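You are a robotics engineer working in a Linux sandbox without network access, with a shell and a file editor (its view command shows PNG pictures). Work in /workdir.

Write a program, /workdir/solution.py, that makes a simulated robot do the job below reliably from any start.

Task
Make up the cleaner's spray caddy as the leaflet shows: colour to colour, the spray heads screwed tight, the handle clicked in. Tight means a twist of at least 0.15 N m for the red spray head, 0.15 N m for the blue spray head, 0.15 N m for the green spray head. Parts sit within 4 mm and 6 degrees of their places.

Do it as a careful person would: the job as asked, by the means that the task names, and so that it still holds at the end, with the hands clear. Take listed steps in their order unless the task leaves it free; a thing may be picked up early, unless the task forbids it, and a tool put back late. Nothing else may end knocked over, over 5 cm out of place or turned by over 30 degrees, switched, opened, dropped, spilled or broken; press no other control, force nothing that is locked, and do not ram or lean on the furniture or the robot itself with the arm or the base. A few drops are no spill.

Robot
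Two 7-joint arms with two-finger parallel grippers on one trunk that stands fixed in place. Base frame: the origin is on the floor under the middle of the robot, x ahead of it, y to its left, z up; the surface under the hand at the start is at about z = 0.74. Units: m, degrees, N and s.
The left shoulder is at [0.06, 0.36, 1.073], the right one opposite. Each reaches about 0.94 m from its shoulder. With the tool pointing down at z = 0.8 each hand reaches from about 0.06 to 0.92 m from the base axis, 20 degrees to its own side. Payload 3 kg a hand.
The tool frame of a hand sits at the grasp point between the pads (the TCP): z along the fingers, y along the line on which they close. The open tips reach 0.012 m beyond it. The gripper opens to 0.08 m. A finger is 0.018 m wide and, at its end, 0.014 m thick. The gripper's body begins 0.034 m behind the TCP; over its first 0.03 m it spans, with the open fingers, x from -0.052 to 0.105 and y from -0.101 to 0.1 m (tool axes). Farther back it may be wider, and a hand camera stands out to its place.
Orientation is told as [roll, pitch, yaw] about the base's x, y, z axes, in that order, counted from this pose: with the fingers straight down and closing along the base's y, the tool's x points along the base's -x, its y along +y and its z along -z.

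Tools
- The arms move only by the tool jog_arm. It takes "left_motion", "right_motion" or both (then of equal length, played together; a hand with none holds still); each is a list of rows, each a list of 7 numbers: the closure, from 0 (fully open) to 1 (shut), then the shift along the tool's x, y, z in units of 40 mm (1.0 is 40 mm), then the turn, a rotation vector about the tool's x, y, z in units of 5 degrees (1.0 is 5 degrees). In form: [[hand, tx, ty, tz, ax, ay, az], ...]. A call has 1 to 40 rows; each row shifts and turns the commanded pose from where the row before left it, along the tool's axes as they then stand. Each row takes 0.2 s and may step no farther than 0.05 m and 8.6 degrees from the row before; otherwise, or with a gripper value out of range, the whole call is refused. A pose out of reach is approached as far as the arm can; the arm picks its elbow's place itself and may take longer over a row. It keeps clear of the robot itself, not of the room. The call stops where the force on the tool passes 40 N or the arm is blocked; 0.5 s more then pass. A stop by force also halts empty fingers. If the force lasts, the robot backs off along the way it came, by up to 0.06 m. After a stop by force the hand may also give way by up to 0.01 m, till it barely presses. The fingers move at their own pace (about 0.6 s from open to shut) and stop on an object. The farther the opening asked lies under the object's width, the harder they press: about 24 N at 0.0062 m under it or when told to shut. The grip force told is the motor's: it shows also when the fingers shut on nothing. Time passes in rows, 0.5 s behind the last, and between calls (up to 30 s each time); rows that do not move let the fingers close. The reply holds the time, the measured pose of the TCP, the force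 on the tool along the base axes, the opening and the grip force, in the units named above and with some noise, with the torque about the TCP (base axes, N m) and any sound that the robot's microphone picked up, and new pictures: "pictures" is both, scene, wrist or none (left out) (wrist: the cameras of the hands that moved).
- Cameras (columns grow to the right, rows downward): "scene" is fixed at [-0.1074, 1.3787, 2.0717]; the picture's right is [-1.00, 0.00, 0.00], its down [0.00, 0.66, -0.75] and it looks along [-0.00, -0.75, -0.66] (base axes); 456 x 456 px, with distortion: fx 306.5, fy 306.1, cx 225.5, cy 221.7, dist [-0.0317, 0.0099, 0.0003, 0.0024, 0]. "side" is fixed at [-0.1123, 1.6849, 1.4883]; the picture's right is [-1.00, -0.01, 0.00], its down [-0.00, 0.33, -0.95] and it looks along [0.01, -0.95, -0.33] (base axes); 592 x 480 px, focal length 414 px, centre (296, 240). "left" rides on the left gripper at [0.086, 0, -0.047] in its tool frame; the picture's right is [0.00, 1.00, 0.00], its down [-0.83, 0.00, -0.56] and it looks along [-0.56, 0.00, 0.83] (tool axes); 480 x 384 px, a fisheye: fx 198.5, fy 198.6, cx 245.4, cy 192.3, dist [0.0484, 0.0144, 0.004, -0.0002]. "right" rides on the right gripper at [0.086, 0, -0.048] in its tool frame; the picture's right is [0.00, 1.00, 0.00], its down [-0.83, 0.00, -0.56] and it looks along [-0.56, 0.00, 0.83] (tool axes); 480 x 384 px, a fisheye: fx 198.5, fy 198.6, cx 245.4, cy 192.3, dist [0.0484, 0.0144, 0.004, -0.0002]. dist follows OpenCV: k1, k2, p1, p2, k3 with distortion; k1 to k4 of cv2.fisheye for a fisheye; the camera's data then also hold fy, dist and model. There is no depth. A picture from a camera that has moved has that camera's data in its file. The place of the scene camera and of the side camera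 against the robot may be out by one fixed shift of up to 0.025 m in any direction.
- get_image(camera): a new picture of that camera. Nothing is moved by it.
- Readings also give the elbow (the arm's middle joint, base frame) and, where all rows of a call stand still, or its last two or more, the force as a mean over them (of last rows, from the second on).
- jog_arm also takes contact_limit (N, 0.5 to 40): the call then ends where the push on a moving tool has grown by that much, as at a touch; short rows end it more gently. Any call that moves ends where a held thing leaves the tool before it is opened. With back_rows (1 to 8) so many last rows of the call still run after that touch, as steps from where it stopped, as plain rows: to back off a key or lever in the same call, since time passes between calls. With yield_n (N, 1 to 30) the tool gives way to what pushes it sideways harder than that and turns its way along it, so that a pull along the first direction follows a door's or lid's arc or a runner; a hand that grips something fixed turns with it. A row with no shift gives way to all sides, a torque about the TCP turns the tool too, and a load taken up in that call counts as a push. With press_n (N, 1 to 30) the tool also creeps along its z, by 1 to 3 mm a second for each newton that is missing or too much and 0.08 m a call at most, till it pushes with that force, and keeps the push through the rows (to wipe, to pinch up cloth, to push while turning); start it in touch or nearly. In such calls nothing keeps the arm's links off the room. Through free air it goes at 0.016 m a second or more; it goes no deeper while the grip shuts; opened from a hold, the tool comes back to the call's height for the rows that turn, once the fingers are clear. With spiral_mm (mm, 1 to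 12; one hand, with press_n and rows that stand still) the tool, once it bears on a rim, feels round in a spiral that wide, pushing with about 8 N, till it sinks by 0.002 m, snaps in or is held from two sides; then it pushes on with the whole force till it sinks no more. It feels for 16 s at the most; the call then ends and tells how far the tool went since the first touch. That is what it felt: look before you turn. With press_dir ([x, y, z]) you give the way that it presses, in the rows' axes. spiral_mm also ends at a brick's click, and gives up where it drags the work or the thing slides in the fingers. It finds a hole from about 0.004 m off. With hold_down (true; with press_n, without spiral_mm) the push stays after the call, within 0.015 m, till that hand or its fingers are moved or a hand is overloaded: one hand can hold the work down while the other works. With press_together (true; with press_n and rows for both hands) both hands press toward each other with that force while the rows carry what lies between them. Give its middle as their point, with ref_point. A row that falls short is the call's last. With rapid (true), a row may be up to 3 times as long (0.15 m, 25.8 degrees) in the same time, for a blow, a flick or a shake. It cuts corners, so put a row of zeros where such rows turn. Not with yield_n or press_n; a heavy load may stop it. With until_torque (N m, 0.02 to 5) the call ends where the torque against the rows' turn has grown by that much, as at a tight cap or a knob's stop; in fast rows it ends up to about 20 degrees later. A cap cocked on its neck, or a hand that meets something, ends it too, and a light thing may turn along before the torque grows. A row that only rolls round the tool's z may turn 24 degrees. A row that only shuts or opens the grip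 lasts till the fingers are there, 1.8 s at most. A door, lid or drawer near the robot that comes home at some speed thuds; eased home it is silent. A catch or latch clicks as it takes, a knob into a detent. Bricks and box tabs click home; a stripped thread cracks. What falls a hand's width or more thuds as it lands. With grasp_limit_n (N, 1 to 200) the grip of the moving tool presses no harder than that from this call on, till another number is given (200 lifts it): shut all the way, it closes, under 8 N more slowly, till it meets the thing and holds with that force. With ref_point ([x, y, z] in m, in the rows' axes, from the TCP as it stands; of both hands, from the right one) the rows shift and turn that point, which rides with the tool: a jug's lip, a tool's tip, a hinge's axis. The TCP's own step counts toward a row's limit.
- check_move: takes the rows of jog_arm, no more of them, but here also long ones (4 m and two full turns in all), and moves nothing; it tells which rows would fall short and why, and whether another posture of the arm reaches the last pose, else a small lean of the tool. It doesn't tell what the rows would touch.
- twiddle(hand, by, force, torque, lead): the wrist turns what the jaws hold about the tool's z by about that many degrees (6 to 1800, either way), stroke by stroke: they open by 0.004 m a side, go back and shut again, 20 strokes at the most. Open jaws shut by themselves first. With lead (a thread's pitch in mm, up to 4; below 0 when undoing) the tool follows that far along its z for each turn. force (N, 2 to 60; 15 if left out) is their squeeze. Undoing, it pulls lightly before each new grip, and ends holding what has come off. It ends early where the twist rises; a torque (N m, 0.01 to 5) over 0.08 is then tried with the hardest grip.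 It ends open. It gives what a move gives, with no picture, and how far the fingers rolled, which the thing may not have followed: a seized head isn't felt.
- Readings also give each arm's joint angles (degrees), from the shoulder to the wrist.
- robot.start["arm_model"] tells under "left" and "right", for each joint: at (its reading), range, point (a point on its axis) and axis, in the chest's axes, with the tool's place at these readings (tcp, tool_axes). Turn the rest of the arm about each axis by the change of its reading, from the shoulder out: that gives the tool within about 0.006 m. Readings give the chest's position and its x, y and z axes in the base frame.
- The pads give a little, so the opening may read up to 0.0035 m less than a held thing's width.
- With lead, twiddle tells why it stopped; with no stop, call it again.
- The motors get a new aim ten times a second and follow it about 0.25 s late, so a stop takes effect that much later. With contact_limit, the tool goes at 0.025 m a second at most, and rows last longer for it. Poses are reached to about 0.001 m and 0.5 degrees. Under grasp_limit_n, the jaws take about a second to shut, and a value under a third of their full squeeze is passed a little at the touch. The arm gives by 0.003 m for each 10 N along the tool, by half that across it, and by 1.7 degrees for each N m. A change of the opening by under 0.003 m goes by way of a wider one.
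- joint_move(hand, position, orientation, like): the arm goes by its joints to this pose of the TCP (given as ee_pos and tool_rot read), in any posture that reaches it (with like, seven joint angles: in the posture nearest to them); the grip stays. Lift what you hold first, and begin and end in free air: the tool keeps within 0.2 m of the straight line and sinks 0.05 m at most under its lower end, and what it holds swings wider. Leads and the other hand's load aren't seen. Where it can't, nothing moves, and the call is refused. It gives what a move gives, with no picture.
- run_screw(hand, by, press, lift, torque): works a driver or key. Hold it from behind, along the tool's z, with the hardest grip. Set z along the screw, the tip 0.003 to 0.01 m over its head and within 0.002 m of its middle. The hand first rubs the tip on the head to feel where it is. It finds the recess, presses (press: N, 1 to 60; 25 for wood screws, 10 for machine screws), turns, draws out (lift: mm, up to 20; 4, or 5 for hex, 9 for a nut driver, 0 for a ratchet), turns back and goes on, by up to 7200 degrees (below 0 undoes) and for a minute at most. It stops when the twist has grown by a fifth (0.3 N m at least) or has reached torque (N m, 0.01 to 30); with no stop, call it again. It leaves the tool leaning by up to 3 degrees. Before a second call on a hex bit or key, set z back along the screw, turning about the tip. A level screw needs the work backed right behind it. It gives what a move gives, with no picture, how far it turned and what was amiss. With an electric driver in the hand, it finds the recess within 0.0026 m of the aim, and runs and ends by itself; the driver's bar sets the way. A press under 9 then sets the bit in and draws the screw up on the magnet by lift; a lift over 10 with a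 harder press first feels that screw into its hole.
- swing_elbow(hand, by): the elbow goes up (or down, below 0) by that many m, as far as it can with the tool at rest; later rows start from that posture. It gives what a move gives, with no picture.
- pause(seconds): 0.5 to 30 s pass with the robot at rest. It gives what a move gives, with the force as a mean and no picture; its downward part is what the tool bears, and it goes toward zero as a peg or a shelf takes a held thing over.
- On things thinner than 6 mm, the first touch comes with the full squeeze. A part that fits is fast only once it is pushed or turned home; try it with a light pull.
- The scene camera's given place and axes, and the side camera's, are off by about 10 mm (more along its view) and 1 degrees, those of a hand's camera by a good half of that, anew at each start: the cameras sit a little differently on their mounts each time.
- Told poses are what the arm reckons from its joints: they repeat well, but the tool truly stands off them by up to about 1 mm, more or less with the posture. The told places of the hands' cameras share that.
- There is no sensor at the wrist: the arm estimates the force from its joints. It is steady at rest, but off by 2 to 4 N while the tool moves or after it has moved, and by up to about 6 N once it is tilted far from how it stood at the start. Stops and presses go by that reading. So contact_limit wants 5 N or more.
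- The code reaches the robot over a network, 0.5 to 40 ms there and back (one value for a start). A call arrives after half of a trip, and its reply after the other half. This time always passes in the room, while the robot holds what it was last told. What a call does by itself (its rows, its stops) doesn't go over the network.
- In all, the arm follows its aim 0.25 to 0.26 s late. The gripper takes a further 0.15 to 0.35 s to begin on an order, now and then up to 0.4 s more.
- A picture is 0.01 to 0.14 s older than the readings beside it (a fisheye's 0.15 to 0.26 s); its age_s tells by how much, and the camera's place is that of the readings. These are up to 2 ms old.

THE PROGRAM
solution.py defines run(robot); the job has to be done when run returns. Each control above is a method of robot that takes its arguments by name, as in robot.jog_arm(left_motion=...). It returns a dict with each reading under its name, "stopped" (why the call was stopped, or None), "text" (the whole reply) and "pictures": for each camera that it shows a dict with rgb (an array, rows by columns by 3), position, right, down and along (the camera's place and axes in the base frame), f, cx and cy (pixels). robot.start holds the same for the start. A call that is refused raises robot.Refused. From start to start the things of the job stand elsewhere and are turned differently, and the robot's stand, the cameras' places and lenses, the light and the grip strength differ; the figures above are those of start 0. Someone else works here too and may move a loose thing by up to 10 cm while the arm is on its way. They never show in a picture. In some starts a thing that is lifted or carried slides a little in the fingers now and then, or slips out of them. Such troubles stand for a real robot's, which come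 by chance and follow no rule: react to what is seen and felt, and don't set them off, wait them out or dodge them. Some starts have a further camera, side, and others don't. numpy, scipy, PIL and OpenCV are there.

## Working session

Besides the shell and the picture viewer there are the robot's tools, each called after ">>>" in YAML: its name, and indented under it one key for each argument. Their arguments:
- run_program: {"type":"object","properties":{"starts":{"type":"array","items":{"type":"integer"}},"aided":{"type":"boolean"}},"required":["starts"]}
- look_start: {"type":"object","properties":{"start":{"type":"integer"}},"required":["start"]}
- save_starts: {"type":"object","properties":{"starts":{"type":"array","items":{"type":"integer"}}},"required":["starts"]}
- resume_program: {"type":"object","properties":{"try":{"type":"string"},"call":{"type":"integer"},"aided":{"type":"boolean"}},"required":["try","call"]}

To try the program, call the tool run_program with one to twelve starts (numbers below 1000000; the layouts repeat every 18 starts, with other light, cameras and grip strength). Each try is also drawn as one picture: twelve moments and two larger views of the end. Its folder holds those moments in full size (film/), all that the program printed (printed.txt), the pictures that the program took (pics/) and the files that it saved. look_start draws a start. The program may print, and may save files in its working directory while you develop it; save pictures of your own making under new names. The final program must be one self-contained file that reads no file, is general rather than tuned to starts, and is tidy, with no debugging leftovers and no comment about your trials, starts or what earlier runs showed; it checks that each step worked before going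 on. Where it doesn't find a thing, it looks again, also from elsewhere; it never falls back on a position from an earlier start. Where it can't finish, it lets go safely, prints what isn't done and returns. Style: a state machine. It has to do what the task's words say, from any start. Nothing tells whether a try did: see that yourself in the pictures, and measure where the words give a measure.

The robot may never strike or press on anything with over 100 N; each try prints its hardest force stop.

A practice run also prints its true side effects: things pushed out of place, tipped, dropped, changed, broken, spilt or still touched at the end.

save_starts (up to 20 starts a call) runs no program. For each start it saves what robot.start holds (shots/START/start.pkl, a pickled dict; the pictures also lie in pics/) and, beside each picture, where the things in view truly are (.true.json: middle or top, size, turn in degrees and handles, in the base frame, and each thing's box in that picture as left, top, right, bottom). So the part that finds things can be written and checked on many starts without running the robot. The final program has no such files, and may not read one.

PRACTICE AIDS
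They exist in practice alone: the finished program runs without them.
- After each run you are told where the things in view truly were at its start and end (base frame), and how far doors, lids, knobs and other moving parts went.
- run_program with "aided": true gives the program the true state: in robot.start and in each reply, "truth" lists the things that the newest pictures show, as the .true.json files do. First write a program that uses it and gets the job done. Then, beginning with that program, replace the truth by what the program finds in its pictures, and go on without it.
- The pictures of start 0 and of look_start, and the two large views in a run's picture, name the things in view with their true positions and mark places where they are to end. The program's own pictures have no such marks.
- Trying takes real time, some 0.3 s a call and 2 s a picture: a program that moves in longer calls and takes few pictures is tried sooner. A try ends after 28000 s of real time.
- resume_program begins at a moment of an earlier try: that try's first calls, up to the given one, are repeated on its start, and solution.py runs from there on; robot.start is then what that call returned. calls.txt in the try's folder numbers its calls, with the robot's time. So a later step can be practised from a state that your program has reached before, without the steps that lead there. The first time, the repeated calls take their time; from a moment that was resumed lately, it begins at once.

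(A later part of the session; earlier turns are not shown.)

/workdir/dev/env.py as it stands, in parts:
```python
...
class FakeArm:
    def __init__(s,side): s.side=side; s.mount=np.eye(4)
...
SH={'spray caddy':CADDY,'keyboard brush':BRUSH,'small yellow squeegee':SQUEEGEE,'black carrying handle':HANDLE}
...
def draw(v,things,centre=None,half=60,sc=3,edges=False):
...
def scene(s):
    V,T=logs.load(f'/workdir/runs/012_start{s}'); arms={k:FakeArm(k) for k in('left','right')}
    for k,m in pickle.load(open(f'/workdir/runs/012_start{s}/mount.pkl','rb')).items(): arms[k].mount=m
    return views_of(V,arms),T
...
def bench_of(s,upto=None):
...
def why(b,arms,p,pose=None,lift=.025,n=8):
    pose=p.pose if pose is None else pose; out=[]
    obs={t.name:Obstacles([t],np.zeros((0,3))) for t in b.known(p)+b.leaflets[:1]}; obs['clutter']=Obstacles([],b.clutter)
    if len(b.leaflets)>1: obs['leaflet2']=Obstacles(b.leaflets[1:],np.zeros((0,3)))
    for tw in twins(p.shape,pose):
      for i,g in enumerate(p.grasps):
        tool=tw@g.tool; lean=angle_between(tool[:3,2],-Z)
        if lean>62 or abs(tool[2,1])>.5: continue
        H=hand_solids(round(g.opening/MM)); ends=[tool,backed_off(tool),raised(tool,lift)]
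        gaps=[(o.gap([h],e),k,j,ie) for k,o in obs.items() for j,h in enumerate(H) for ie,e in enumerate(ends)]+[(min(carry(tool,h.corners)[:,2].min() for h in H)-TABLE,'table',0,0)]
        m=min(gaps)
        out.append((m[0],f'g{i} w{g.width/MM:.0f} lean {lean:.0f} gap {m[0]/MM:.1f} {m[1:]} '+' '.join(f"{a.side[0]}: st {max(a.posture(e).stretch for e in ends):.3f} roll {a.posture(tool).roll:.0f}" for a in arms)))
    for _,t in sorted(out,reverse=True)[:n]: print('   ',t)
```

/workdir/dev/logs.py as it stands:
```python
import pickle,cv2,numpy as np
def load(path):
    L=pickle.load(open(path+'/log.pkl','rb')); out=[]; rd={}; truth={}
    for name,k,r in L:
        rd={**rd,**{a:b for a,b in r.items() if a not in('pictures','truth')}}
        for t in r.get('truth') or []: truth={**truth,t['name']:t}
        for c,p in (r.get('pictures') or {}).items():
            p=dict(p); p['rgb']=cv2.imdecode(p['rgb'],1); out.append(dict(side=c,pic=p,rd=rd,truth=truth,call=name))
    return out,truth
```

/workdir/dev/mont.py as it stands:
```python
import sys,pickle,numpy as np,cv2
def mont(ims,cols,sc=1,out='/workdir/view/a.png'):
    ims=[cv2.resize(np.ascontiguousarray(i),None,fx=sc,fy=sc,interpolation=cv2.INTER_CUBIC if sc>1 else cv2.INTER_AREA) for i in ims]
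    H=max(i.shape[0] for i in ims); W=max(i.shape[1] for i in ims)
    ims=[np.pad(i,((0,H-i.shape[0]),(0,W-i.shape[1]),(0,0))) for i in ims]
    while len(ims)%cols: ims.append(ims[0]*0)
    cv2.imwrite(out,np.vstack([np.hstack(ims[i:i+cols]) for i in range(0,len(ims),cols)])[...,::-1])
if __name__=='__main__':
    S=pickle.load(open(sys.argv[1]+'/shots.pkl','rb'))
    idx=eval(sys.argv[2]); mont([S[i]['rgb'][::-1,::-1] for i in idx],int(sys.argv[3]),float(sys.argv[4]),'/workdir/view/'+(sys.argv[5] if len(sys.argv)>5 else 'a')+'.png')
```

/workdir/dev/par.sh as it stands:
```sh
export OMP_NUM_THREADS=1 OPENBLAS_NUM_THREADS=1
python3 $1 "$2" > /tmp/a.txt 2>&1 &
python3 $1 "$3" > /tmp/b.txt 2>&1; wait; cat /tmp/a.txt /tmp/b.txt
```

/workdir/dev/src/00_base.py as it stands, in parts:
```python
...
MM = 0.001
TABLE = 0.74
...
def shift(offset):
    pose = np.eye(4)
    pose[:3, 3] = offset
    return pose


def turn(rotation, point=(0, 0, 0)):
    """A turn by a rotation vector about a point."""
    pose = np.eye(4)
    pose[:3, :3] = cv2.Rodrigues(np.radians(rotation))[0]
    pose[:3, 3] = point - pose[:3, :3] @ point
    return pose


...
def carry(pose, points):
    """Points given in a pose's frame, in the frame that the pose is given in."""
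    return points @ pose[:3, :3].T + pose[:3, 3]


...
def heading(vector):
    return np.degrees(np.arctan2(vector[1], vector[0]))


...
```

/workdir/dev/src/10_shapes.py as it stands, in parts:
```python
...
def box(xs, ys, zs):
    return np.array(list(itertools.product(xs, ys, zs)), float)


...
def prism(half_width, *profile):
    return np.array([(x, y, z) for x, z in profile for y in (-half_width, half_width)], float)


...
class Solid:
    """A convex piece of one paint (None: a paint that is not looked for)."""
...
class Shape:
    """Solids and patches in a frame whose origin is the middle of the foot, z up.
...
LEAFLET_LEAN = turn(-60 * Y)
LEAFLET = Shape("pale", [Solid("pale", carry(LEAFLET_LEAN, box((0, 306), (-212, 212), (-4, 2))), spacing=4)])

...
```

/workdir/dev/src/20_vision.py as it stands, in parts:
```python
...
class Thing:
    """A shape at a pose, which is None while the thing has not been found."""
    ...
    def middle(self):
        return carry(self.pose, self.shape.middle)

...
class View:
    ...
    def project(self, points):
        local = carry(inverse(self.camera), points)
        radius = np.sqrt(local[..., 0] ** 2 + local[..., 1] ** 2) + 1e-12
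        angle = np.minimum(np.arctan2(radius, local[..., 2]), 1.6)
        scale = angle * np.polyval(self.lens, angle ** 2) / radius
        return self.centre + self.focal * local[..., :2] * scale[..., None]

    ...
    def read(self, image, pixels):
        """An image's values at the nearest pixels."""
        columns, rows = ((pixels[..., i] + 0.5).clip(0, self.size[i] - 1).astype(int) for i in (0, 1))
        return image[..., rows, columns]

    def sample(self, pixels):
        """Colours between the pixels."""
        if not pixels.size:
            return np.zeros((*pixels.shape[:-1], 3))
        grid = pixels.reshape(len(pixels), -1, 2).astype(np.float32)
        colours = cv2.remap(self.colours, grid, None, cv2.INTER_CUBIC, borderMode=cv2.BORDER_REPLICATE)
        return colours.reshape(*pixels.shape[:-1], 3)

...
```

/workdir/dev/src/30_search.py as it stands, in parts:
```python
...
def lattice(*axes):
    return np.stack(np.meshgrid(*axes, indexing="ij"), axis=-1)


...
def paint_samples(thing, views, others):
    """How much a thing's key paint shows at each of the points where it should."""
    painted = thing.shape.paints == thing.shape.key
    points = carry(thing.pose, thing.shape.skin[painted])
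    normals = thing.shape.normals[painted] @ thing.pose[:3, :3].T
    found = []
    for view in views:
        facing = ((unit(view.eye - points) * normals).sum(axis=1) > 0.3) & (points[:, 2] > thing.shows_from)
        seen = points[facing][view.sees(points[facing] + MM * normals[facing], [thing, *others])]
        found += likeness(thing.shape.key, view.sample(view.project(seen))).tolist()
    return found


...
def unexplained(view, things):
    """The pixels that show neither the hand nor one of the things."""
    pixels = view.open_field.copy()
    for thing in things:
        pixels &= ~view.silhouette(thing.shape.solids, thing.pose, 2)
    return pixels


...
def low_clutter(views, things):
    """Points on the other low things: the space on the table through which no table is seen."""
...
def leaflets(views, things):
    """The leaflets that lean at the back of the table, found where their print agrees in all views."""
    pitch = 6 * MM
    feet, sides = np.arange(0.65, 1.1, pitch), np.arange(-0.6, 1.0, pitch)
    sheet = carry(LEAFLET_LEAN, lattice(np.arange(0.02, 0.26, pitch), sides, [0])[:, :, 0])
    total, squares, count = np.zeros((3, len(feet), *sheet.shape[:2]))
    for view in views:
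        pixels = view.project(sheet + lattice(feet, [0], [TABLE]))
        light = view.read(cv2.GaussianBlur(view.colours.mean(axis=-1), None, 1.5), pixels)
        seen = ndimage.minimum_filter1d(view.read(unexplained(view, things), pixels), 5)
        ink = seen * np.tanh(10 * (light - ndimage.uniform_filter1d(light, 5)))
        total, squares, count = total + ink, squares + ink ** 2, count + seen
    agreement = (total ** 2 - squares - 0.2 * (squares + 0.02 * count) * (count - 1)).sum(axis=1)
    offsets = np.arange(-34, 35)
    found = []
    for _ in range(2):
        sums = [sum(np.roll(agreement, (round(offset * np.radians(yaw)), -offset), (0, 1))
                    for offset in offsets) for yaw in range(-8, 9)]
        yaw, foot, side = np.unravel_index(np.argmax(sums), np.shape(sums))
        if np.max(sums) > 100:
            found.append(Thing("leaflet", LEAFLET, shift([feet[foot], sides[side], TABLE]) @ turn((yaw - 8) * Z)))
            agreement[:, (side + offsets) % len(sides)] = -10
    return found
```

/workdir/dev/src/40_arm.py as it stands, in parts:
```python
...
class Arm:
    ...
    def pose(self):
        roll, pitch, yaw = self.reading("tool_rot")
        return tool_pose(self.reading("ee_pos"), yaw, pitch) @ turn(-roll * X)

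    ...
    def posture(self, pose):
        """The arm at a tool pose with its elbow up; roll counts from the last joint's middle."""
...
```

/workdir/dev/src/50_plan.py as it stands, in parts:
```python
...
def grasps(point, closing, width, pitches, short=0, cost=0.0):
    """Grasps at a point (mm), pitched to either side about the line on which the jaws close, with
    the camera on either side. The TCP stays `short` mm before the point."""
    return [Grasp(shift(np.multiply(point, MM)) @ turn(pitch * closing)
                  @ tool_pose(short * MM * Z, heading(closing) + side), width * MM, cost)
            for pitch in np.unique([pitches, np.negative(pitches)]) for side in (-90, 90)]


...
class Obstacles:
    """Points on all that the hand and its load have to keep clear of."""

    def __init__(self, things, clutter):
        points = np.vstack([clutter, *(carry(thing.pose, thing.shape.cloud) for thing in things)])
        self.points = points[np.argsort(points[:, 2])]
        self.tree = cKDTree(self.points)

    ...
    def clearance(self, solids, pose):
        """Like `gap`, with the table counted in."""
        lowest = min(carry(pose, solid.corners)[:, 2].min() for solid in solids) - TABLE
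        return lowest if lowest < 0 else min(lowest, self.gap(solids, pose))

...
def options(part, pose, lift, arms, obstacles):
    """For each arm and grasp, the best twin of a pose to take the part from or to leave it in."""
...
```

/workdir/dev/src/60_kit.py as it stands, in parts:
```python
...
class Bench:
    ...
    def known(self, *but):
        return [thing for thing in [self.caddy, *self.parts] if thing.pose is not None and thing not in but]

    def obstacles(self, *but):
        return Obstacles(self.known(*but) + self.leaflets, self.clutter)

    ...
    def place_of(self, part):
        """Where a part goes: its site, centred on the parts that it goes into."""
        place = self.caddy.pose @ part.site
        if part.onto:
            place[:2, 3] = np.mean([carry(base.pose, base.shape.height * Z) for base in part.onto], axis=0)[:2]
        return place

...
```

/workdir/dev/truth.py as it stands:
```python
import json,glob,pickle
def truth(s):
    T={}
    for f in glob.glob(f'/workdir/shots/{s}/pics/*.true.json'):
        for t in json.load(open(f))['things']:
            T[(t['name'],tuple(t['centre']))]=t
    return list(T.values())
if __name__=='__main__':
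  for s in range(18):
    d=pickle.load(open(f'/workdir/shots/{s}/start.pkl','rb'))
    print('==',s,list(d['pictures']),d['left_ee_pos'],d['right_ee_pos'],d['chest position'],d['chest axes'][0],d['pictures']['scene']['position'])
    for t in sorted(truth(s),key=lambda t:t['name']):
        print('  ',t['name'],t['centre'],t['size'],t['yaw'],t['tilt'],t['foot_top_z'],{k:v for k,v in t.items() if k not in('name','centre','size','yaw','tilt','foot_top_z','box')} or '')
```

View /workdir/view/a.png

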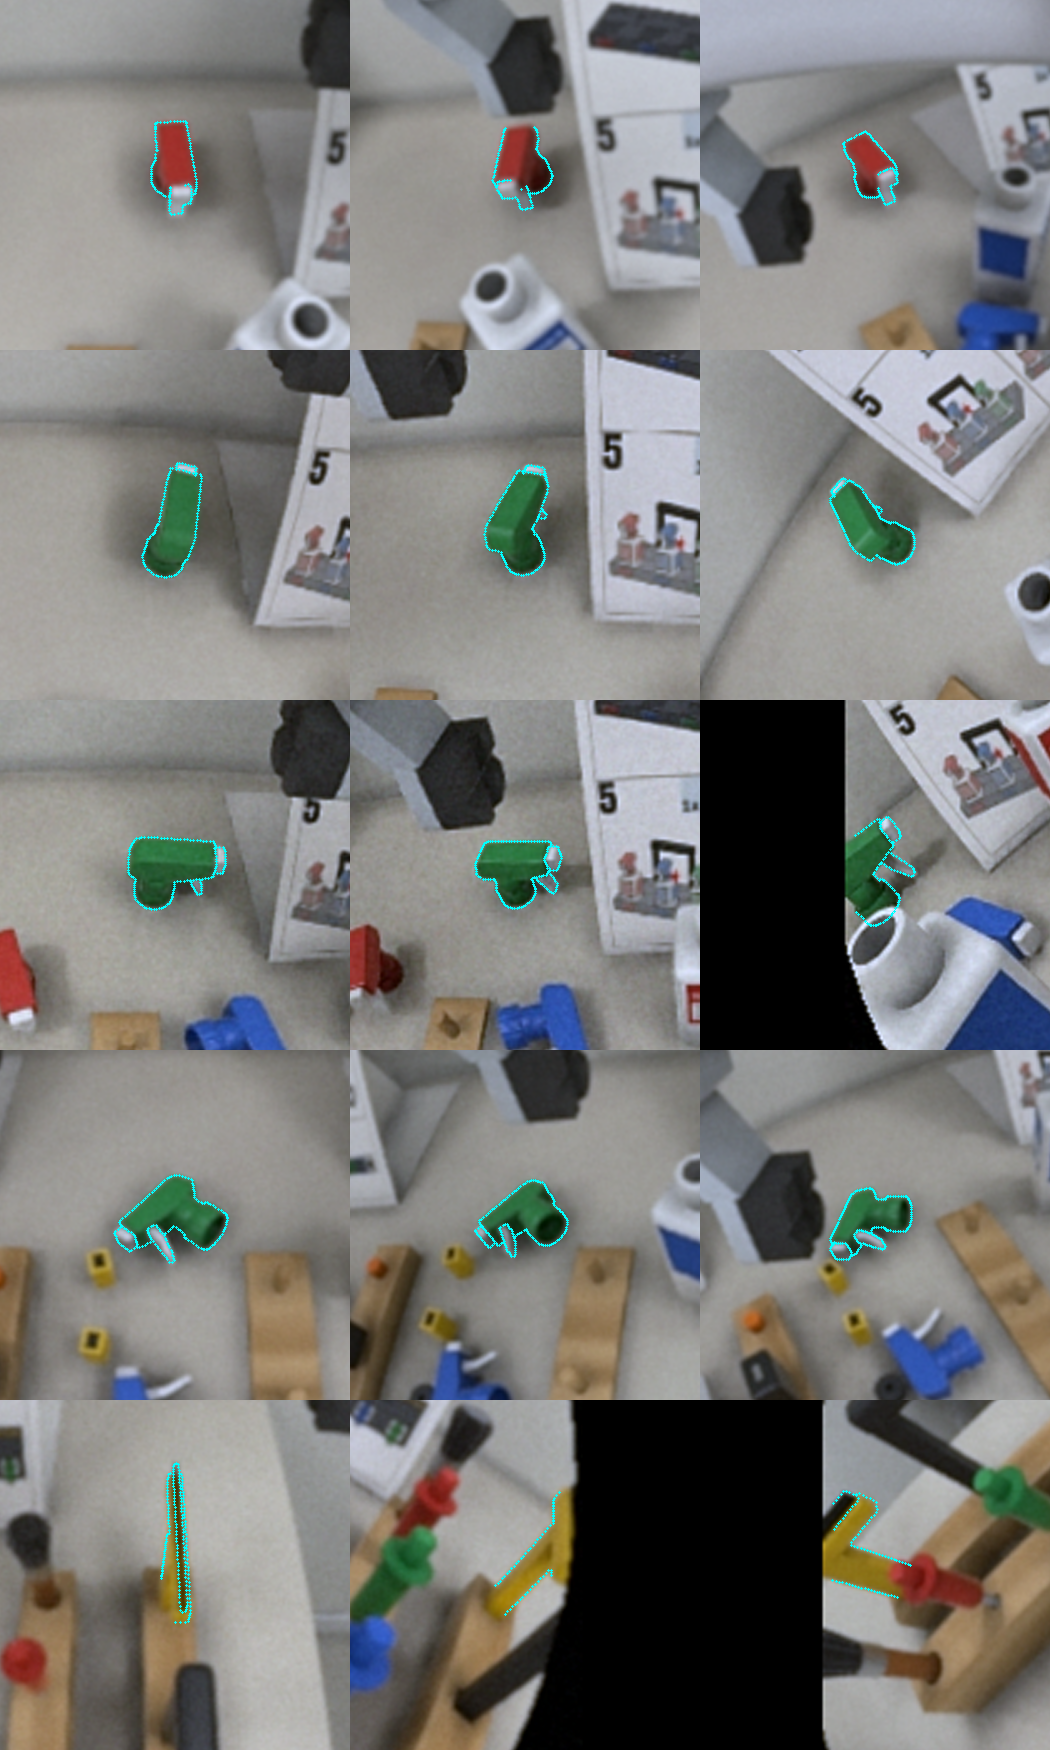

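```bash
cd /workdir/dev; cat > p3.py <<'EOF'
from env import *
import truth
for s in (2,5,11,12,13,15):
    b,arms,p=bench_of(s); print(s,[(l.pose[:3,3],heading(l.pose[:3,0]).round()) for l in b.leaflets])
for s in range(18):
    T=truth.truth(s); print(s,[(t['centre'],t['size'],t['yaw']) for t in T if 'leaflet' in t['name']], [(t['name'][:3],np.round(t['centre'][:2],2).tolist(),round(t['yaw']-90),round(t['tilt'])) for t in T if 'head' in t['name'] and t['centre'][0]>.8])
EOF
python3 p3.py
```

```text
2 [(array([0.82, 0.01, 0.74]), np.float64(3.0)), (array([0.84, 0.79, 0.74]), np.float64(-1.0))]
5 [(array([ 0.82, -0.04,  0.74]), np.float64(-1.0)), (array([0.83, 0.38, 0.74]), np.float64(0.0))]
11 [(array([ 0.87, -0.02,  0.74]), np.float64(3.0)), (array([0.87, 0.38, 0.74]), np.float64(-3.0))]
12 [(array([ 0.92, -0.05,  0.74]), np.float64(0.0)), (array([0.93, 0.35, 0.74]), np.float64(-1.0))]
13 [(array([ 0.83, -0.2 ,  0.74]), np.float64(0.0)), (array([0.83, 0.58, 0.74]), np.float64(1.0))]
15 [(array([ 0.93, -0.1 ,  0.74]), np.float64(0.0)), (array([0.93, 0.28, 0.74]), np.float64(-1.0))]
0 [] [('red', [0.82, 0.18], -11, 0), ('gre', [0.82, 0.05], -191, 0)]
1 [] []
2 [] [('red', [0.91, 0.3], -175, 0)]
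3 [] []
4 [] [('blu', [0.84, 0.31], 4, 0)]
5 [] [('gre', [0.91, 0.23], -14, 0)]
6 [] []
7 [] [('gre', [0.84, 0.24], 1, 0)]
8 [] [('blu', [0.86, 0.11], 70, 0)]
9 [] []
10 [] []
11 [] [('red', [0.83, 0.39], -161, 0), ('gre', [0.93, 0.27], -94, 0)]
12 [] [('gre', [0.9, 0.34], -41, 97)]
13 [] []
14 [] [('gre', [0.87, 0.38], -171, 0)]
15 [] [('gre', [0.92, 0.16], -4, 0)]
16 [] []
17 [] []
```

```bash
cd /workdir/dev; cat > p4.py <<'EOF'
from env import *
import matplotlib; matplotlib.use('Agg'); import matplotlib.pyplot as plt
EOF
python3 p4.py; cat > p4.py <<'EOF'
from env import *
ims=[]
for s in (2,5,11,12,13,15):
    b,arms,p=bench_of(s); views,T=scene(s); things=b.known()
    pitch = 6 * MM
    feet, sides = np.arange(0.65, 1.1, pitch), np.arange(-0.6, 1.0, pitch)
    sheet = carry(LEAFLET_LEAN, lattice(np.arange(0.02, 0.26, pitch), sides, [0])[:, :, 0])
    total, squares, count = np.zeros((3, len(feet), *sheet.shape[:2]))
    for view in views:
        pixels = view.project(sheet + lattice(feet, [0], [TABLE]))
        light = view.read(cv2.GaussianBlur(view.colours.mean(axis=-1), None, 1.5), pixels)
        seen = ndimage.minimum_filter1d(view.read(unexplained(view, things), pixels), 5)
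        ink = seen * np.tanh(10 * (light - ndimage.uniform_filter1d(light, 5)))
        total, squares, count = total + ink, squares + ink ** 2, count + seen
    agreement = ((total ** 2 - squares - 0.2 * (squares + 0.02 * count) * (count - 1))/(count**2+4)).sum(axis=1)
    print(s,agreement.max(),T['leaflet']['centre'],T['leaflet']['yaw'],[k for k in T if k not in SH])
    im=np.clip(128+agreement*100,0,255).astype(np.uint8)[::-1,::-1]
    P=sheet+[b.leaflets[0].pose[0,3],0,TABLE]
    ph=np.nanmedian([np.where(v.read(unexplained(v,things),v.project(P))[...,None],v.sample(v.project(P)),np.nan) for v in views],0)
    ims.append(np.vstack([np.dstack([im]*3),np.clip(np.nan_to_num(ph)*170,0,255).astype(np.uint8)[::-1,::-1]]))
    offsets = np.arange(-34, 35)
    for _ in range(3):
        sums = [sum(np.roll(agreement, (round(offset * np.radians(yaw)), -offset), (0, 1)) for offset in offsets) for yaw in range(-8, 9)]
        yaw, foot, side = np.unravel_index(np.argmax(sums), np.shape(sums)); print('   ',np.max(sums).round(2),feet[foot].round(3),sides[side].round(3),yaw-8)
        agreement[:, (side + offsets) % len(sides)] = -100
mont(ims,2,2.5)
EOF
python3 p4.py 2>&1 | grep -v Warn
```

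```text
  ph=np.nanmedian([np.where(v.read(unexplained(v,things),v.project(P))[...,None],v.sample(v.project(P)),np.nan) for v in views],0)
2 9.643090958457828 [0.919, 0.014, 0.873] -86.0 ['thumb nut', 'white charger', 'yellow network insert', 'leaflet', 'black charger']
    228.36 0.818 0.024 4
    30.44 0.836 0.792 -1
    13.58 0.854 -0.39 6
5 13.771402992254782 [0.928, -0.039, 0.873] -91.0 ['thumb nut', 'yellow network insert', 'white charger', 'black charger', 'leaflet']
    226.77 0.83 0.018 -1
    43.65 0.83 0.72 -1
    34.59 0.836 -0.396 4
11 10.612532113757092 [0.972, -0.011, 0.873] -87.0 ['thumb nut', 'yellow network insert', 'white charger', 'black charger', 'leaflet']
    228.38 0.872 0.0 3
    36.72 0.878 0.732 1
    15.99 0.884 -0.414 0
12 7.661347103543213 [1.024, -0.05, 0.873] -90.0 ['thumb nut', 'white charger', 'black charger', 'yellow network insert', 'leaflet']
    187.01 0.92 -0.048 0
    17.66 0.932 0.69 -1
    4.33 0.902 -0.462 -6
13 12.242864753491023 [0.928, -0.218, 0.873] -91.0 ['white charger', 'thumb nut', 'black charger', 'orange fuse carrier', 'yellow network insert', 'leaflet', 'socket trough']
    209.67 0.83 -0.204 0
    32.49 0.83 0.582 1
    -191.99 0.83 0.99 1
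15 9.26958843522331 [1.024, -0.1, 0.873] -90.0 ['thumb nut', 'white charger', 'black charger', 'yellow network insert', 'leaflet']
    243.68 0.926 -0.096 0
    26.25 0.932 0.642 -1
    8.37 0.902 -0.51 -6Traceback (most recent call last):
  File "/workdir/dev/p4.py", line 2, in <module>
    import matplotlib; matplotlib.use('Agg'); import matplotlib.pyplot as plt
    ^^^^^^^^^^^^^^^^^
ModuleNotFoundError: No module named 'matplotlib'
```

View /workdir/view/a.png

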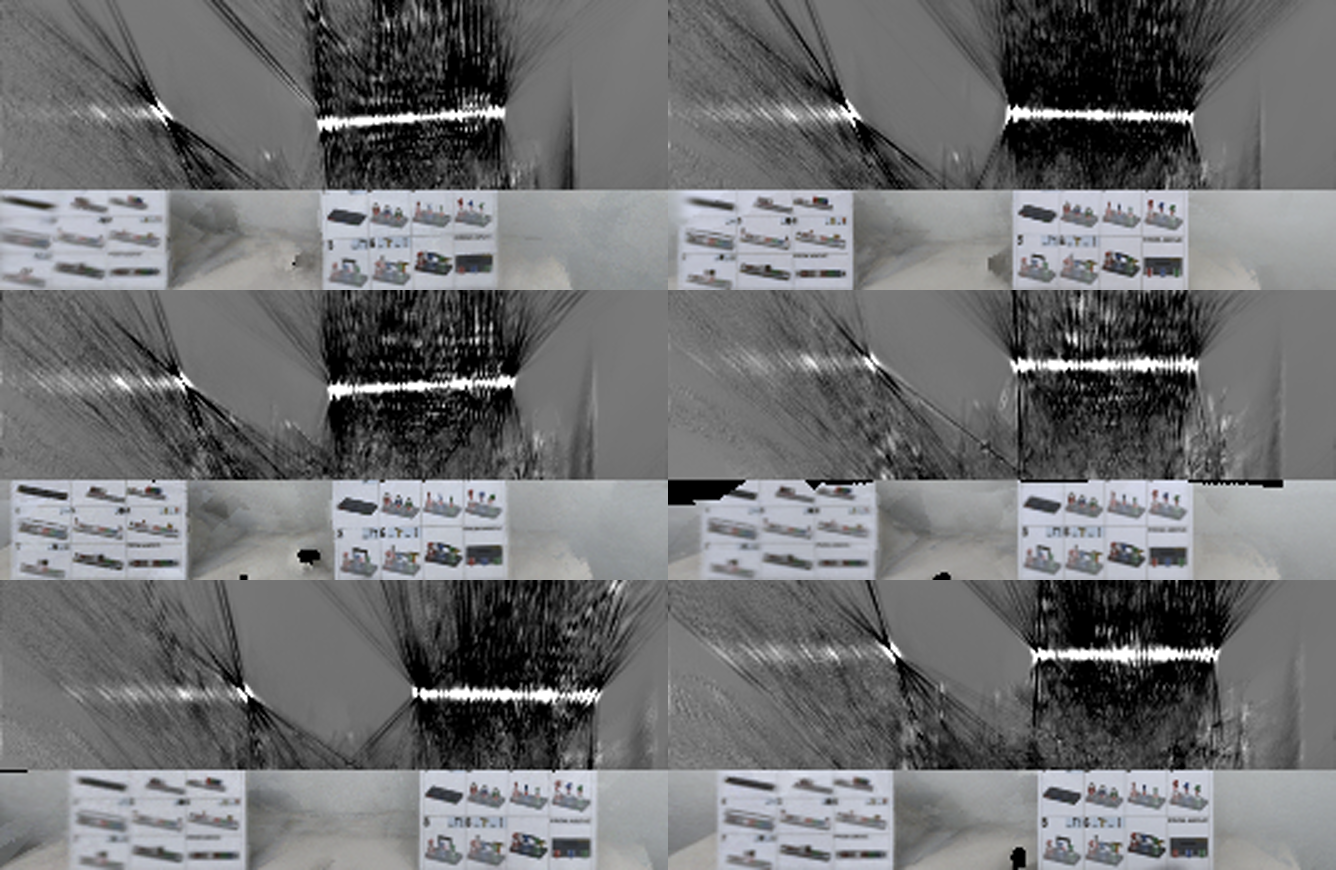

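```bash
cd /workdir/dev; python3 - <<'EOF'
import re
f='src/30_search.py'; s=open(f).read()
a=s.index("    agreement = (total ** 2"); b=s.index("    return found",a)
s=s[:a]+'''    agreement = (total ** 2 - squares - 0.2 * (squares + 0.02 * count) * (count - 1)) / (count ** 2 + 4)
    agreement = agreement.sum(axis=1).clip(-0.5, 1.5)
    offsets = np.arange(-37, 38)
    found = []
    for _ in range(2):
        sums = [sum(np.roll(agreement, (round(offset * np.radians(yaw)), -offset), (0, 1))
                    for offset in offsets) for yaw in range(-8, 9)]
        yaw, foot, side = np.unravel_index(np.argmax(sums), np.shape(sums))
        if np.max(sums) > 14:
            pose = shift([feet[foot], sides[side], TABLE]) @ turn((yaw - 8) * Z)
            found.append(Thing("leaflet", LEAFLET, pose))
            agreement[:, np.abs(sides - sides[side]) < 0.26] = -100
'''+s[b:]
open(f,'w').write(s)
EOF
cat > p4.py <<'EOF'
from env import *
ims=[]
for s in (2,5,11,12,13,15):
    b,arms,p=bench_of(s); views,T=scene(s); L=leaflets(views,b.known()); print(s,[(l.middle.round(3).tolist(),heading(l.pose[:3,0]).round()) for l in L],T['leaflet']['centre'],T['leaflet']['size'],T['leaflet']['yaw']+90)
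    if s in (5,11):
        for i in (2,3,14): ims.append(draw(views[i],L,sc=1.2))
    pickle.dump((b.caddy.pose,[p.pose for p in b.parts],[l.pose for l in L],low_clutter(views,b.known()+L)),open(f'/workdir/runs/012_start{s}/bench.pkl','wb'))
mont(ims,3)
EOF
python3 p4.py
```

```text
2 [([0.895, 0.017, 0.872], np.float64(4.0)), ([0.907, 0.761, 0.872], np.float64(-1.0))] [0.919, 0.014, 0.873] [0.42, 0.193, 0.265] 4.0
5 [([0.901, -0.037, 0.872], np.float64(-1.0)), ([0.907, 0.737, 0.872], np.float64(-1.0))] [0.928, -0.039, 0.873] [0.42, 0.193, 0.265] -1.0
11 [([0.949, -0.009, 0.872], np.float64(2.0)), ([0.955, 0.763, 0.872], np.float64(1.0))] [0.972, -0.011, 0.873] [0.42, 0.193, 0.265] 3.0
12 [([0.997, -0.048, 0.872], np.float64(0.0)), ([1.009, 0.705, 0.872], np.float64(-2.0))] [1.024, -0.05, 0.873] [0.42, 0.193, 0.265] 0.0
13 [([0.907, -0.216, 0.872], np.float64(0.0)), ([0.907, 0.581, 0.872], np.float64(-1.0))] [0.928, -0.218, 0.873] [0.42, 0.193, 0.265] -1.0
15 [([1.003, -0.096, 0.872], np.float64(0.0)), ([1.009, 0.661, 0.872], np.float64(1.0))] [1.024, -0.1, 0.873] [0.42, 0.193, 0.265] 0.0
```

View /workdir/view/a.png

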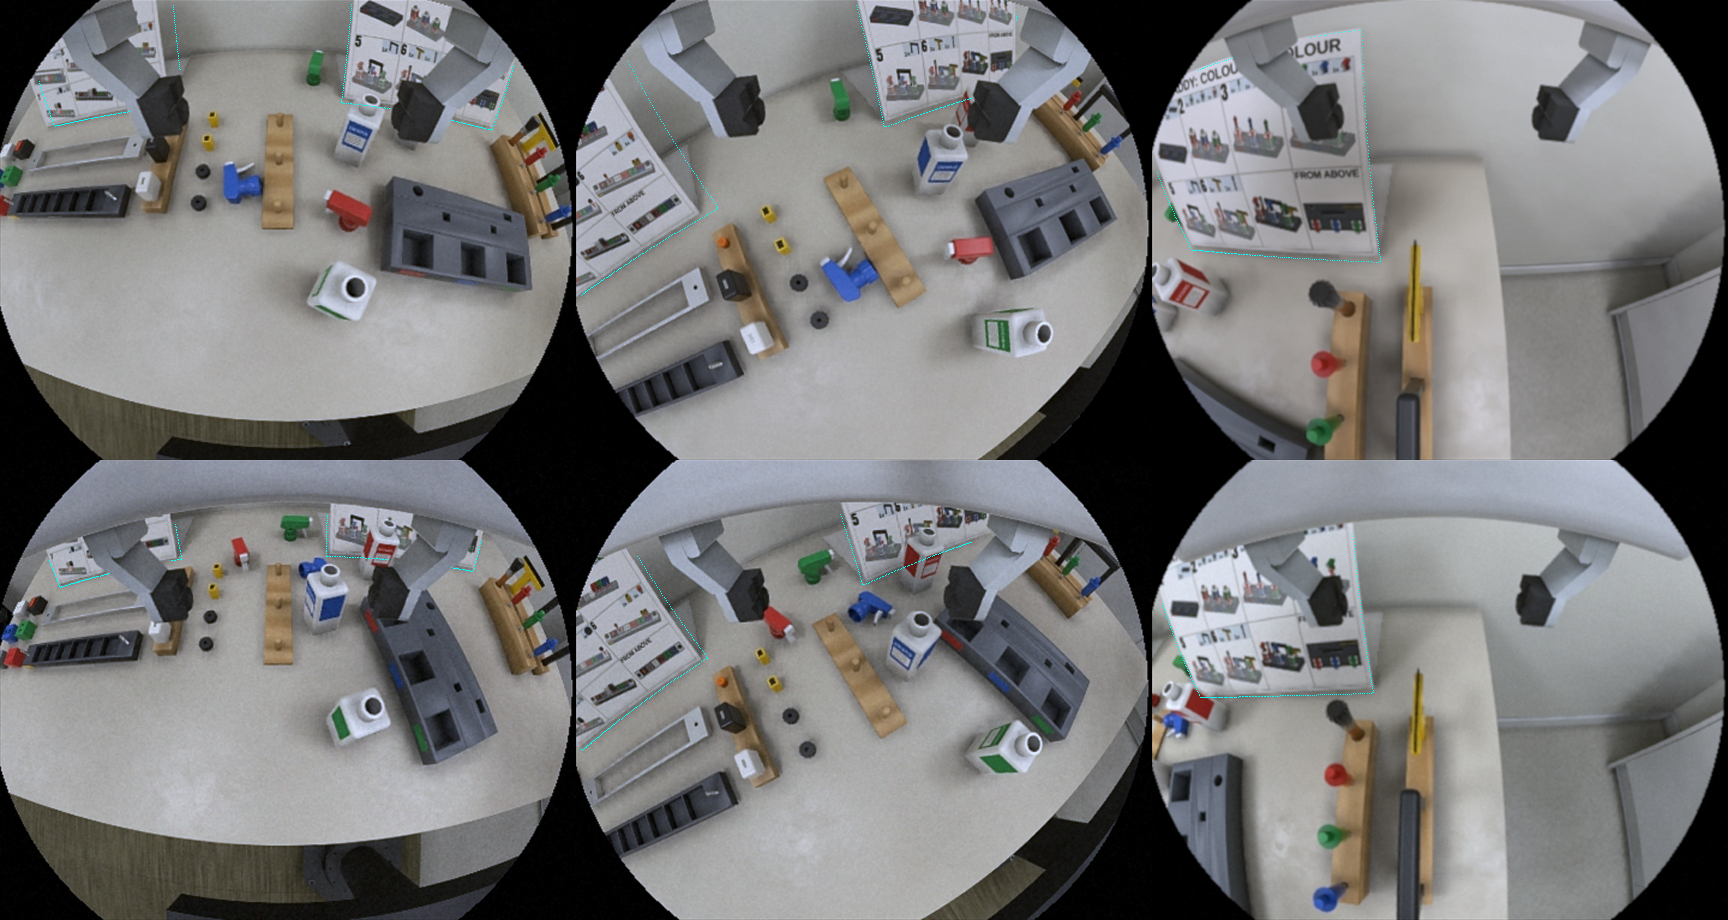

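```bash
cd /workdir/dev; cat > p4.py <<'EOF'
from env import *
ims=[]
for s in (2,5,11,12,13,15):
    b,arms,p=bench_of(s); vs,T=scene(s)
    P=lattice(np.arange(1.2,.2,-.002),np.arange(.6,-.6,-.002),[TABLE])[:,:,0]
    im=np.nanmedian([np.where(v.read(v.open_field,v.project(P))[...,None],v.sample(v.project(P)),np.nan) for v in vs],0); im=np.clip(np.nan_to_num(im)*170,0,255).astype(np.uint8)
    f=b.leaflets[0].pose[0,3]
    for d in (-.5,-.4,0,.2): r=int((1.2-f-d)/.002); im[r,::2]=(255,0,0)
    ims.append(im)
mont(ims,3)
EOF
python3 p4.py 2>/dev/null
```

```text
(no output)
```

View /workdir/view/a.png

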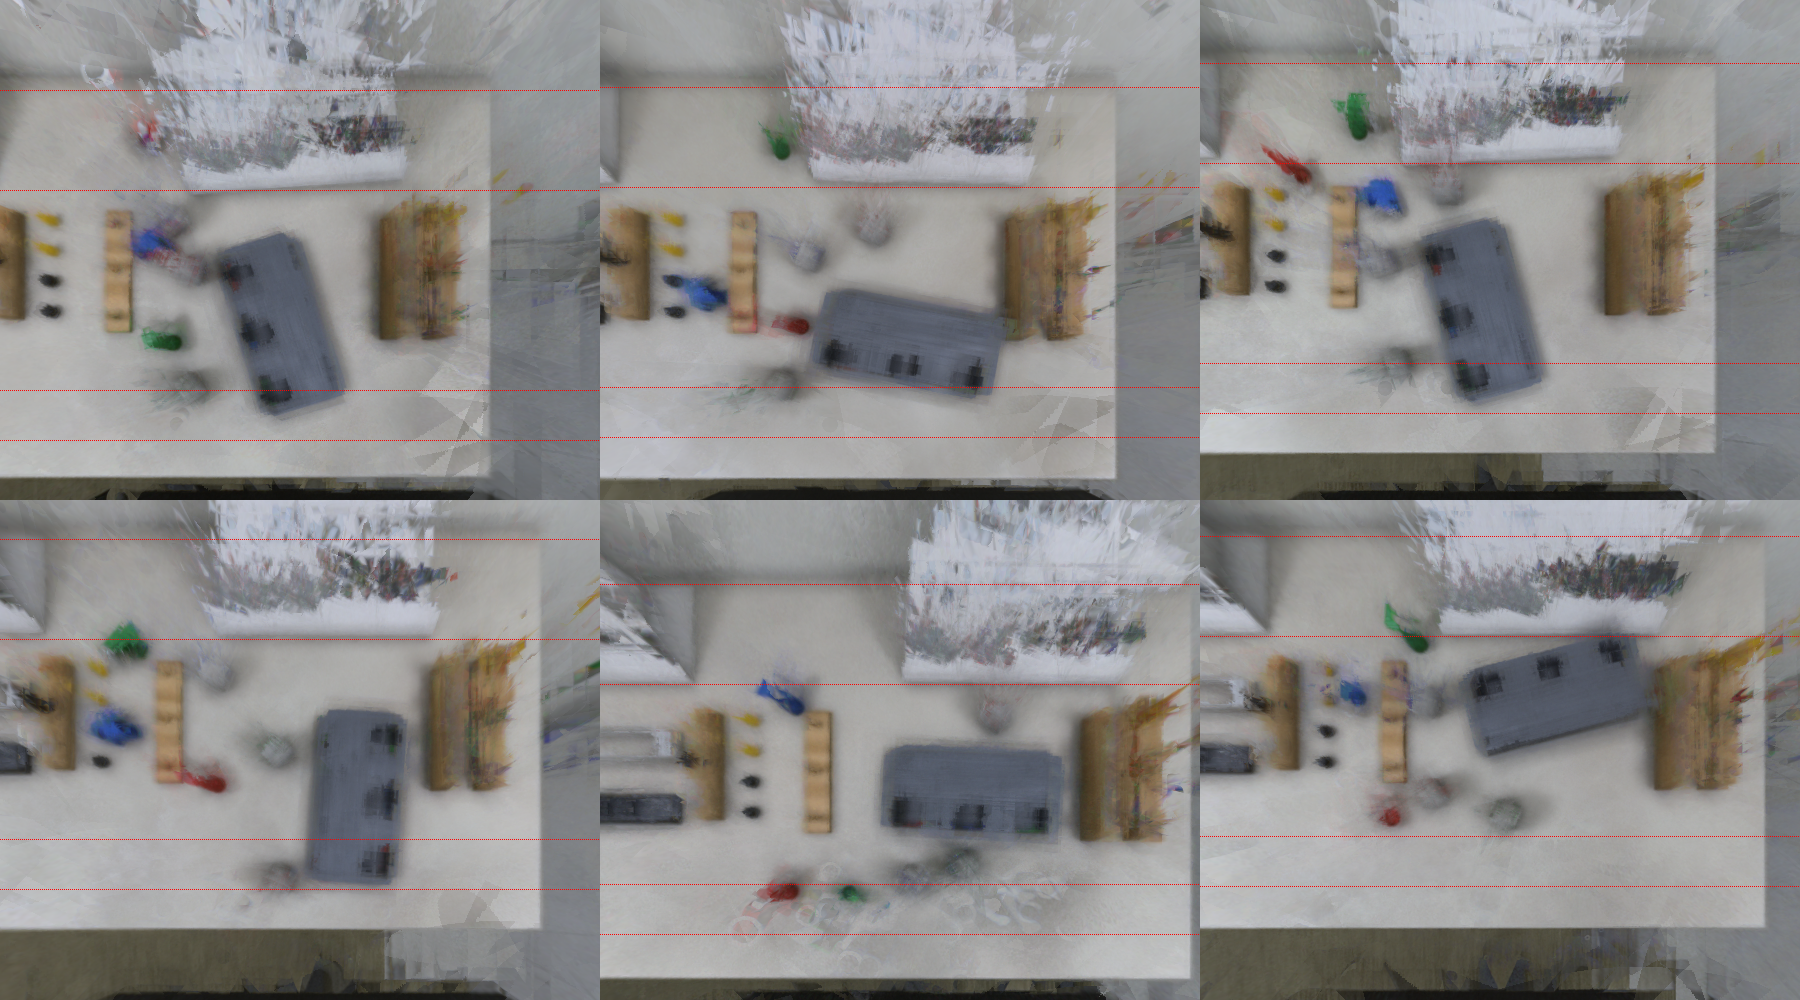

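```bash
cd /workdir/dev; cat > ed.py <<'EOF'
def rep(f,*pairs):
    f='/workdir/dev/src/'+[n for n in __import__('os').listdir('/workdir/dev/src') if n.startswith(str(f))][0]; s=open(f).read()
    for a,b in zip(pairs[::2],pairs[1::2]):
        assert s.count(a)==1,(s.count(a),a); s=s.replace(a,b)
    open(f,'w').write(s)
def cut(f,a,b,new):
    f='/workdir/dev/src/'+[n for n in __import__('os').listdir('/workdir/dev/src') if n.startswith(str(f))][0]; s=open(f).read()
    assert s.count(a)==1,(s.count(a),a); i=s.index(a); j=s.index(b,i+1) if b else len(s); open(f,'w').write(s[:i]+new+s[j:])
EOF
python3 - <<'EOF'
from ed import *
rep(10,'''LEAFLET = Shape("pale", [Solid("pale", carry(LEAFLET_LEAN, box((0, 306), (-212, 212), (-4, 2))), spacing=4)])''',
'''LEAFLET = Shape("pale", [Solid("pale", prism(212, (-2, 0), (152, 266), (160, 266), (195, 0)), spacing=4)])
LEAFLET_TO_WALL = 0.21''')
rep(50,'''    def __init__(self, things, clutter):
''','''    def __init__(self, things, clutter, wall=np.inf):
        self.wall = wall
''','''        """Like `gap`, with the table counted in."""
        lowest = min(carry(pose, solid.corners)[:, 2].min() for solid in solids) - TABLE
        return lowest if lowest < 0 else min(lowest, self.gap(solids, pose))''','''        """Like `gap`, with the table and the wall counted in."""
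        corners = carry(pose, np.vstack([solid.corners for solid in solids]))
        room = min(corners[:, 2].min() - TABLE, self.wall - corners[:, 0].max())
        return room if room < 0 else min(room, self.gap(solids, pose))''')
rep(60,'''        return Obstacles(self.known(*but) + self.leaflets, self.clutter)''','''        wall = min((leaflet.pose[0, 3] for leaflet in self.leaflets), default=np.inf) + LEAFLET_TO_WALL
        return Obstacles(self.known(*but) + self.leaflets, self.clutter, wall)''')
EOF
sh par.sh p1.py "(2,5,11)" "(12,13,15)" | grep -v "bottle\|refill\|brush"
```

```text
== start 2 strain -0.074
    no grasp brings the red spray head to its place 0.1
  blue spray head   left  cost 9.4 g47 lean 0->0 final False t 2.5 [0.47 0.44 0.76]
  blue spray head   left  cost 7.2 g41 lean 49->48 final False t 2.6 [0.45 0.44 0.74]
  blue spray head   left  cost 2.7 g7 lean 0->0 final True t 0.2 
  green spray head  right cost 1.6 g6 lean 0->0 final True t 0.2 
  handle            right cost 1.5 g5 lean 0->0 final True t 0.4 
  squeegee          right cost 3.1 g5 lean 15->15 final True t 0.7 
== start 5 strain -0.13
  red spray head    left  cost 2.8 g10 lean 30->30 final True t 0.2 
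  blue spray head   left  cost 7.9 g47 lean 0->0 final False t 3.3 [0.47 0.44 0.76]
  blue spray head   left  cost 5.7 g41 lean 49->48 final False t 3.3 [0.45 0.26 0.74]
  blue spray head   left  cost 1.2 g6 lean 0->0 final True t 0.2 
  green spray head  left  cost 4.8 g0 lean 40->40 final True t 0.1 
  handle            right cost 1.5 g5 lean 0->0 final True t 0.3 
  squeegee          right cost 3.2 g4 lean 15->15 final True t 0.6 
== start 11 strain -0.051
  red spray head    left  cost 3.7 g12 lean 40->40 final True t 0.2 
  blue spray head   left  cost 8.0 g47 lean 0->0 final False t 3.6 [0.47 0.34 0.76]
  blue spray head   left  cost 6.2 g41 lean 49->48 final False t 3.7 [0.47 0.24 0.74]
  blue spray head   right cost 1.7 g6 lean 0->0 final True t 0.3 
    no grasp brings the green spray head to its place 0.1
  handle            right cost 1.6 g5 lean 0->0 final True t 0.4 
  squeegee          right cost 3.2 g4 lean 15->15 final True t 0.9 
== start 12 strain -0.065
  red spray head    left  cost 1.5 g6 lean 0->0 final True t 0.3 
  blue spray head   left  cost 8.3 g47 lean 0->0 final False t 3.6 [0.51 0.22 0.76]
  blue spray head   left  cost 6.0 g41 lean 49->48 final False t 3.8 [0.49 0.24 0.74]
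  blue spray head   left  cost 1.5 g6 lean 0->0 final True t 0.2 
    no grasp brings the green spray head to its place 0.1
  handle            right cost 1.5 g4 lean 0->0 final True t 0.3 
    no grasp brings the squeegee to its place 0.7
== start 13 strain -0.124
  red spray head    left  cost 1.3 g6 lean 0->0 final True t 0.3 
  blue spray head   left  cost 2.0 g6 lean 0->0 final True t 0.2 
  green spray head  right cost 2.1 g6 lean 0->0 final True t 0.3 
  handle            right cost 1.6 g5 lean 0->0 final True t 0.2 
  squeegee          right cost 3.2 g4 lean 15->15 final True t 0.6 
== start 15 strain 0.051
pull None 0.4
  red spray head    right cost 2.6 g4 lean 15->15 final True t 0.1 
  blue spray head   left  cost 3.9 g33 lean 0->0 final False t 3.1 [0.48 0.2  0.74]
  blue spray head   right cost 2.6 g4 lean 15->15 final True t 0.1 
  green spray head  left  cost 5.7 g3 lean 30->30 final True t 0.1 
  handle            right cost 1.7 g4 lean 0->0 final True t 0.2 
  squeegee          right cost 3.9 g64 lean 15->15 final True t 0.6 
```

```bash
cd /workdir/dev; python3 - <<'EOF'
s=open('env.py').read()
s=s.replace("out.append((m[0],f'g{i}","out.append((min(m[0],.71-min(max(a.posture(e).stretch for e in ends) for a in arms)),f'g{i}")
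s=s.replace(",'table',0,0)]",",'table',0,0),(b.obstacles().wall-max(carry(e,h.corners)[:,0].max() for h in H for e in ends),'wall',0,0)]")
open('env.py','w').write(s)
EOF
cat > p2.py <<'EOF'
from env import *
for s,n in ((2,'red spray head'),(11,'green spray head'),(12,'green spray head'),(12,'squeegee')):
    b,arms,p=bench_of(s,n); print(s,n,p.middle,p.lean,heading(p.pose[:3,0]),arms[0].shoulder); why(b,arms,p,n=8 if n!='squeegee' else 0)
    if n=='squeegee':
        o=b.obstacles(p)
        for k,v in options(p,p.pose,.06,arms,o).items(): print('  s',k[0].side,p.grasps.index(k[1]),round(v.cost,1),end='')
        print()
        for k,v in options(p,b.place_of(p),.06,arms,o).items(): print('  e',k[0].side,p.grasps.index(k[1]),round(v.cost,1),end='')
        print(); why(b,arms[1:],p,b.place_of(p),n=12)
EOF
python3 p2.py
```

```text
2 red spray head [0.91 0.31 0.77] 8.537736462515939e-07 -174.94410605111148 [0.06 0.36 1.07]
    g11 w24 lean 30 gap -27.1 ('leaflet', 4, 2) l: st 0.702 roll 62 r: st 0.935 roll -92
    g10 w24 lean 30 gap -27.1 ('leaflet', 4, 2) l: st 0.702 roll -118 r: st 0.935 roll 88
    g13 w24 lean 40 gap -27.4 ('leaflet', 4, 0) l: st 0.691 roll 76 r: st 0.921 roll -102
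    g12 w24 lean 40 gap -27.4 ('leaflet', 4, 0) l: st 0.691 roll -104 r: st 0.921 roll 78
    g8 w24 lean 15 gap -28.1 ('leaflet', 4, 2) l: st 0.734 roll -125 r: st 0.965 roll 97
    g9 w24 lean 15 gap -28.1 ('leaflet', 4, 2) l: st 0.734 roll 55 r: st 0.965 roll -83
    g37 w74 lean 30 gap 17.2 ('wall', 0, 0) l: st 0.761 roll -53 r: st 1.075 roll -175
    g36 w74 lean 30 gap 16.2 ('leaflet', 5, 2) l: st 0.761 roll 127 r: st 1.075 roll 5
11 green spray head [0.93 0.27 0.77] 1.7075472925031877e-06 -94.4604823125808 [0.06 0.36 1.07]
    g40 w74 lean 48 gap 2.4 ('leaflet', 2, 0) l: st 0.693 roll -120 r: st 0.903 roll 60
    g39 w74 lean 40 gap -0.7 ('leaflet', 4, 0) l: st 0.697 roll 51 r: st 0.910 roll -111
    g38 w74 lean 40 gap -0.7 ('leaflet', 4, 0) l: st 0.697 roll -129 r: st 0.910 roll 69
    g41 w74 lean 48 gap -3.8 ('clutter', 5, 0) l: st 0.693 roll 60 r: st 0.903 roll -120
    g37 w74 lean 30 gap -4.8 ('leaflet', 4, 0) l: st 0.710 roll 48 r: st 0.924 roll -101
    g36 w74 lean 30 gap -4.8 ('leaflet', 4, 0) l: st 0.710 roll -132 r: st 0.924 roll 79
    g35 w74 lean 15 gap -12.7 ('leaflet', 4, 0) l: st 0.745 roll 47 r: st 0.953 roll -91
    g34 w74 lean 15 gap -12.7 ('leaflet', 4, 0) l: st 0.745 roll -133 r: st 0.953 roll 89
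12 green spray head [0.89 0.34 0.76] 97.00000093924244 139.0549781846875 [0.06 0.36 1.07]
    g15 w74 lean 31 gap -0.9 ('clutter', 3, 0) l: st 0.712 roll -59 r: st 0.936 roll 150
    g14 w74 lean 31 gap -12.6 ('clutter', 5, 0) l: st 0.712 roll 121 r: st 0.936 roll -30
    g16 w74 lean 15 gap -1.3 ('clutter', 2, 0) l: st 0.733 roll 103 r: st 0.973 roll -34
    g17 w74 lean 15 gap -1.3 ('clutter', 3, 0) l: st 0.733 roll -77 r: st 0.973 roll 146
    g19 w74 lean 0 gap -0.8 ('clutter', 3, 0) l: st 0.764 roll -85 r: st 1.021 roll 144
    g18 w74 lean 0 gap -0.8 ('clutter', 2, 0) l: st 0.764 roll 95 r: st 1.021 roll -36
    g20 w74 lean 15 gap 0.2 ('clutter', 0, 0) l: st 0.806 roll 89 r: st 1.089 roll -37
    g21 w74 lean 15 gap 0.2 ('clutter', 1, 0) l: st 0.806 roll -91 r: st 1.089 roll 143
12 squeegee [ 0.85 -0.36  0.8 ] 0.24957962490714652 -0.22049974177033332 [0.06 0.36 1.07]
  s right 0 2.4  s right 1 2.2  s right 2 1.8  s right 3 2.0  s right 4 1.4  s right 5 1.5  s right 6 1.3  s right 7 1.5  s right 15 2.2  s right 16 1.8  s right 17 2.0  s right 18 1.5  s right 19 1.7  s right 20 1.4  s right 21 1.5  s right 34 2.0  s right 35 2.0  s right 60 1.6  s right 61 1.8  s right 8 1.8  s right 9 1.6  s right 48 1.5  s right 49 1.4  s right 50 1.7  s right 51 1.5  s right 52 2.0  s right 53 1.8  s right 54 2.2  s right 62 1.5  s right 63 1.3  s right 64 1.5  s right 65 1.4  s right 66 2.0  s right 67 1.8  s right 68 2.2  s right 69 2.4
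  e left 70 2.0  e left 71 2.0  e left 72 2.0  e left 73 2.0
    g50 w8 lean 15 gap -6.4 ('green spray head', 4, 0) r: st 0.710 roll -69
    g19 w8 lean 15 gap -6.4 ('green spray head', 4, 0) r: st 0.710 roll -69
    g51 w8 lean 15 gap -6.4 ('green spray head', 4, 0) r: st 0.710 roll 111
    g18 w8 lean 15 gap -6.4 ('green spray head', 4, 0) r: st 0.710 roll 111
    g7 w8 lean 0 gap -8.0 ('handle', 4, 0) r: st 0.590 roll 105
    g63 w8 lean 0 gap -8.0 ('handle', 4, 0) r: st 0.590 roll -75
    g62 w8 lean 0 gap -8.0 ('handle', 4, 0) r: st 0.590 roll 105
    g6 w8 lean 0 gap -8.0 ('handle', 4, 0) r: st 0.590 roll -75
    g49 w8 lean 0 gap -8.5 ('green spray head', 4, 0) r: st 0.601 roll -75
    g48 w8 lean 0 gap -8.5 ('green spray head', 4, 0) r: st 0.601 roll 105
    g21 w8 lean 0 gap -8.5 ('green spray head', 4, 0) r: st 0.601 roll 105
    g20 w8 lean 0 gap -8.5 ('green spray head', 4, 0) r: st 0.601 roll -75
```

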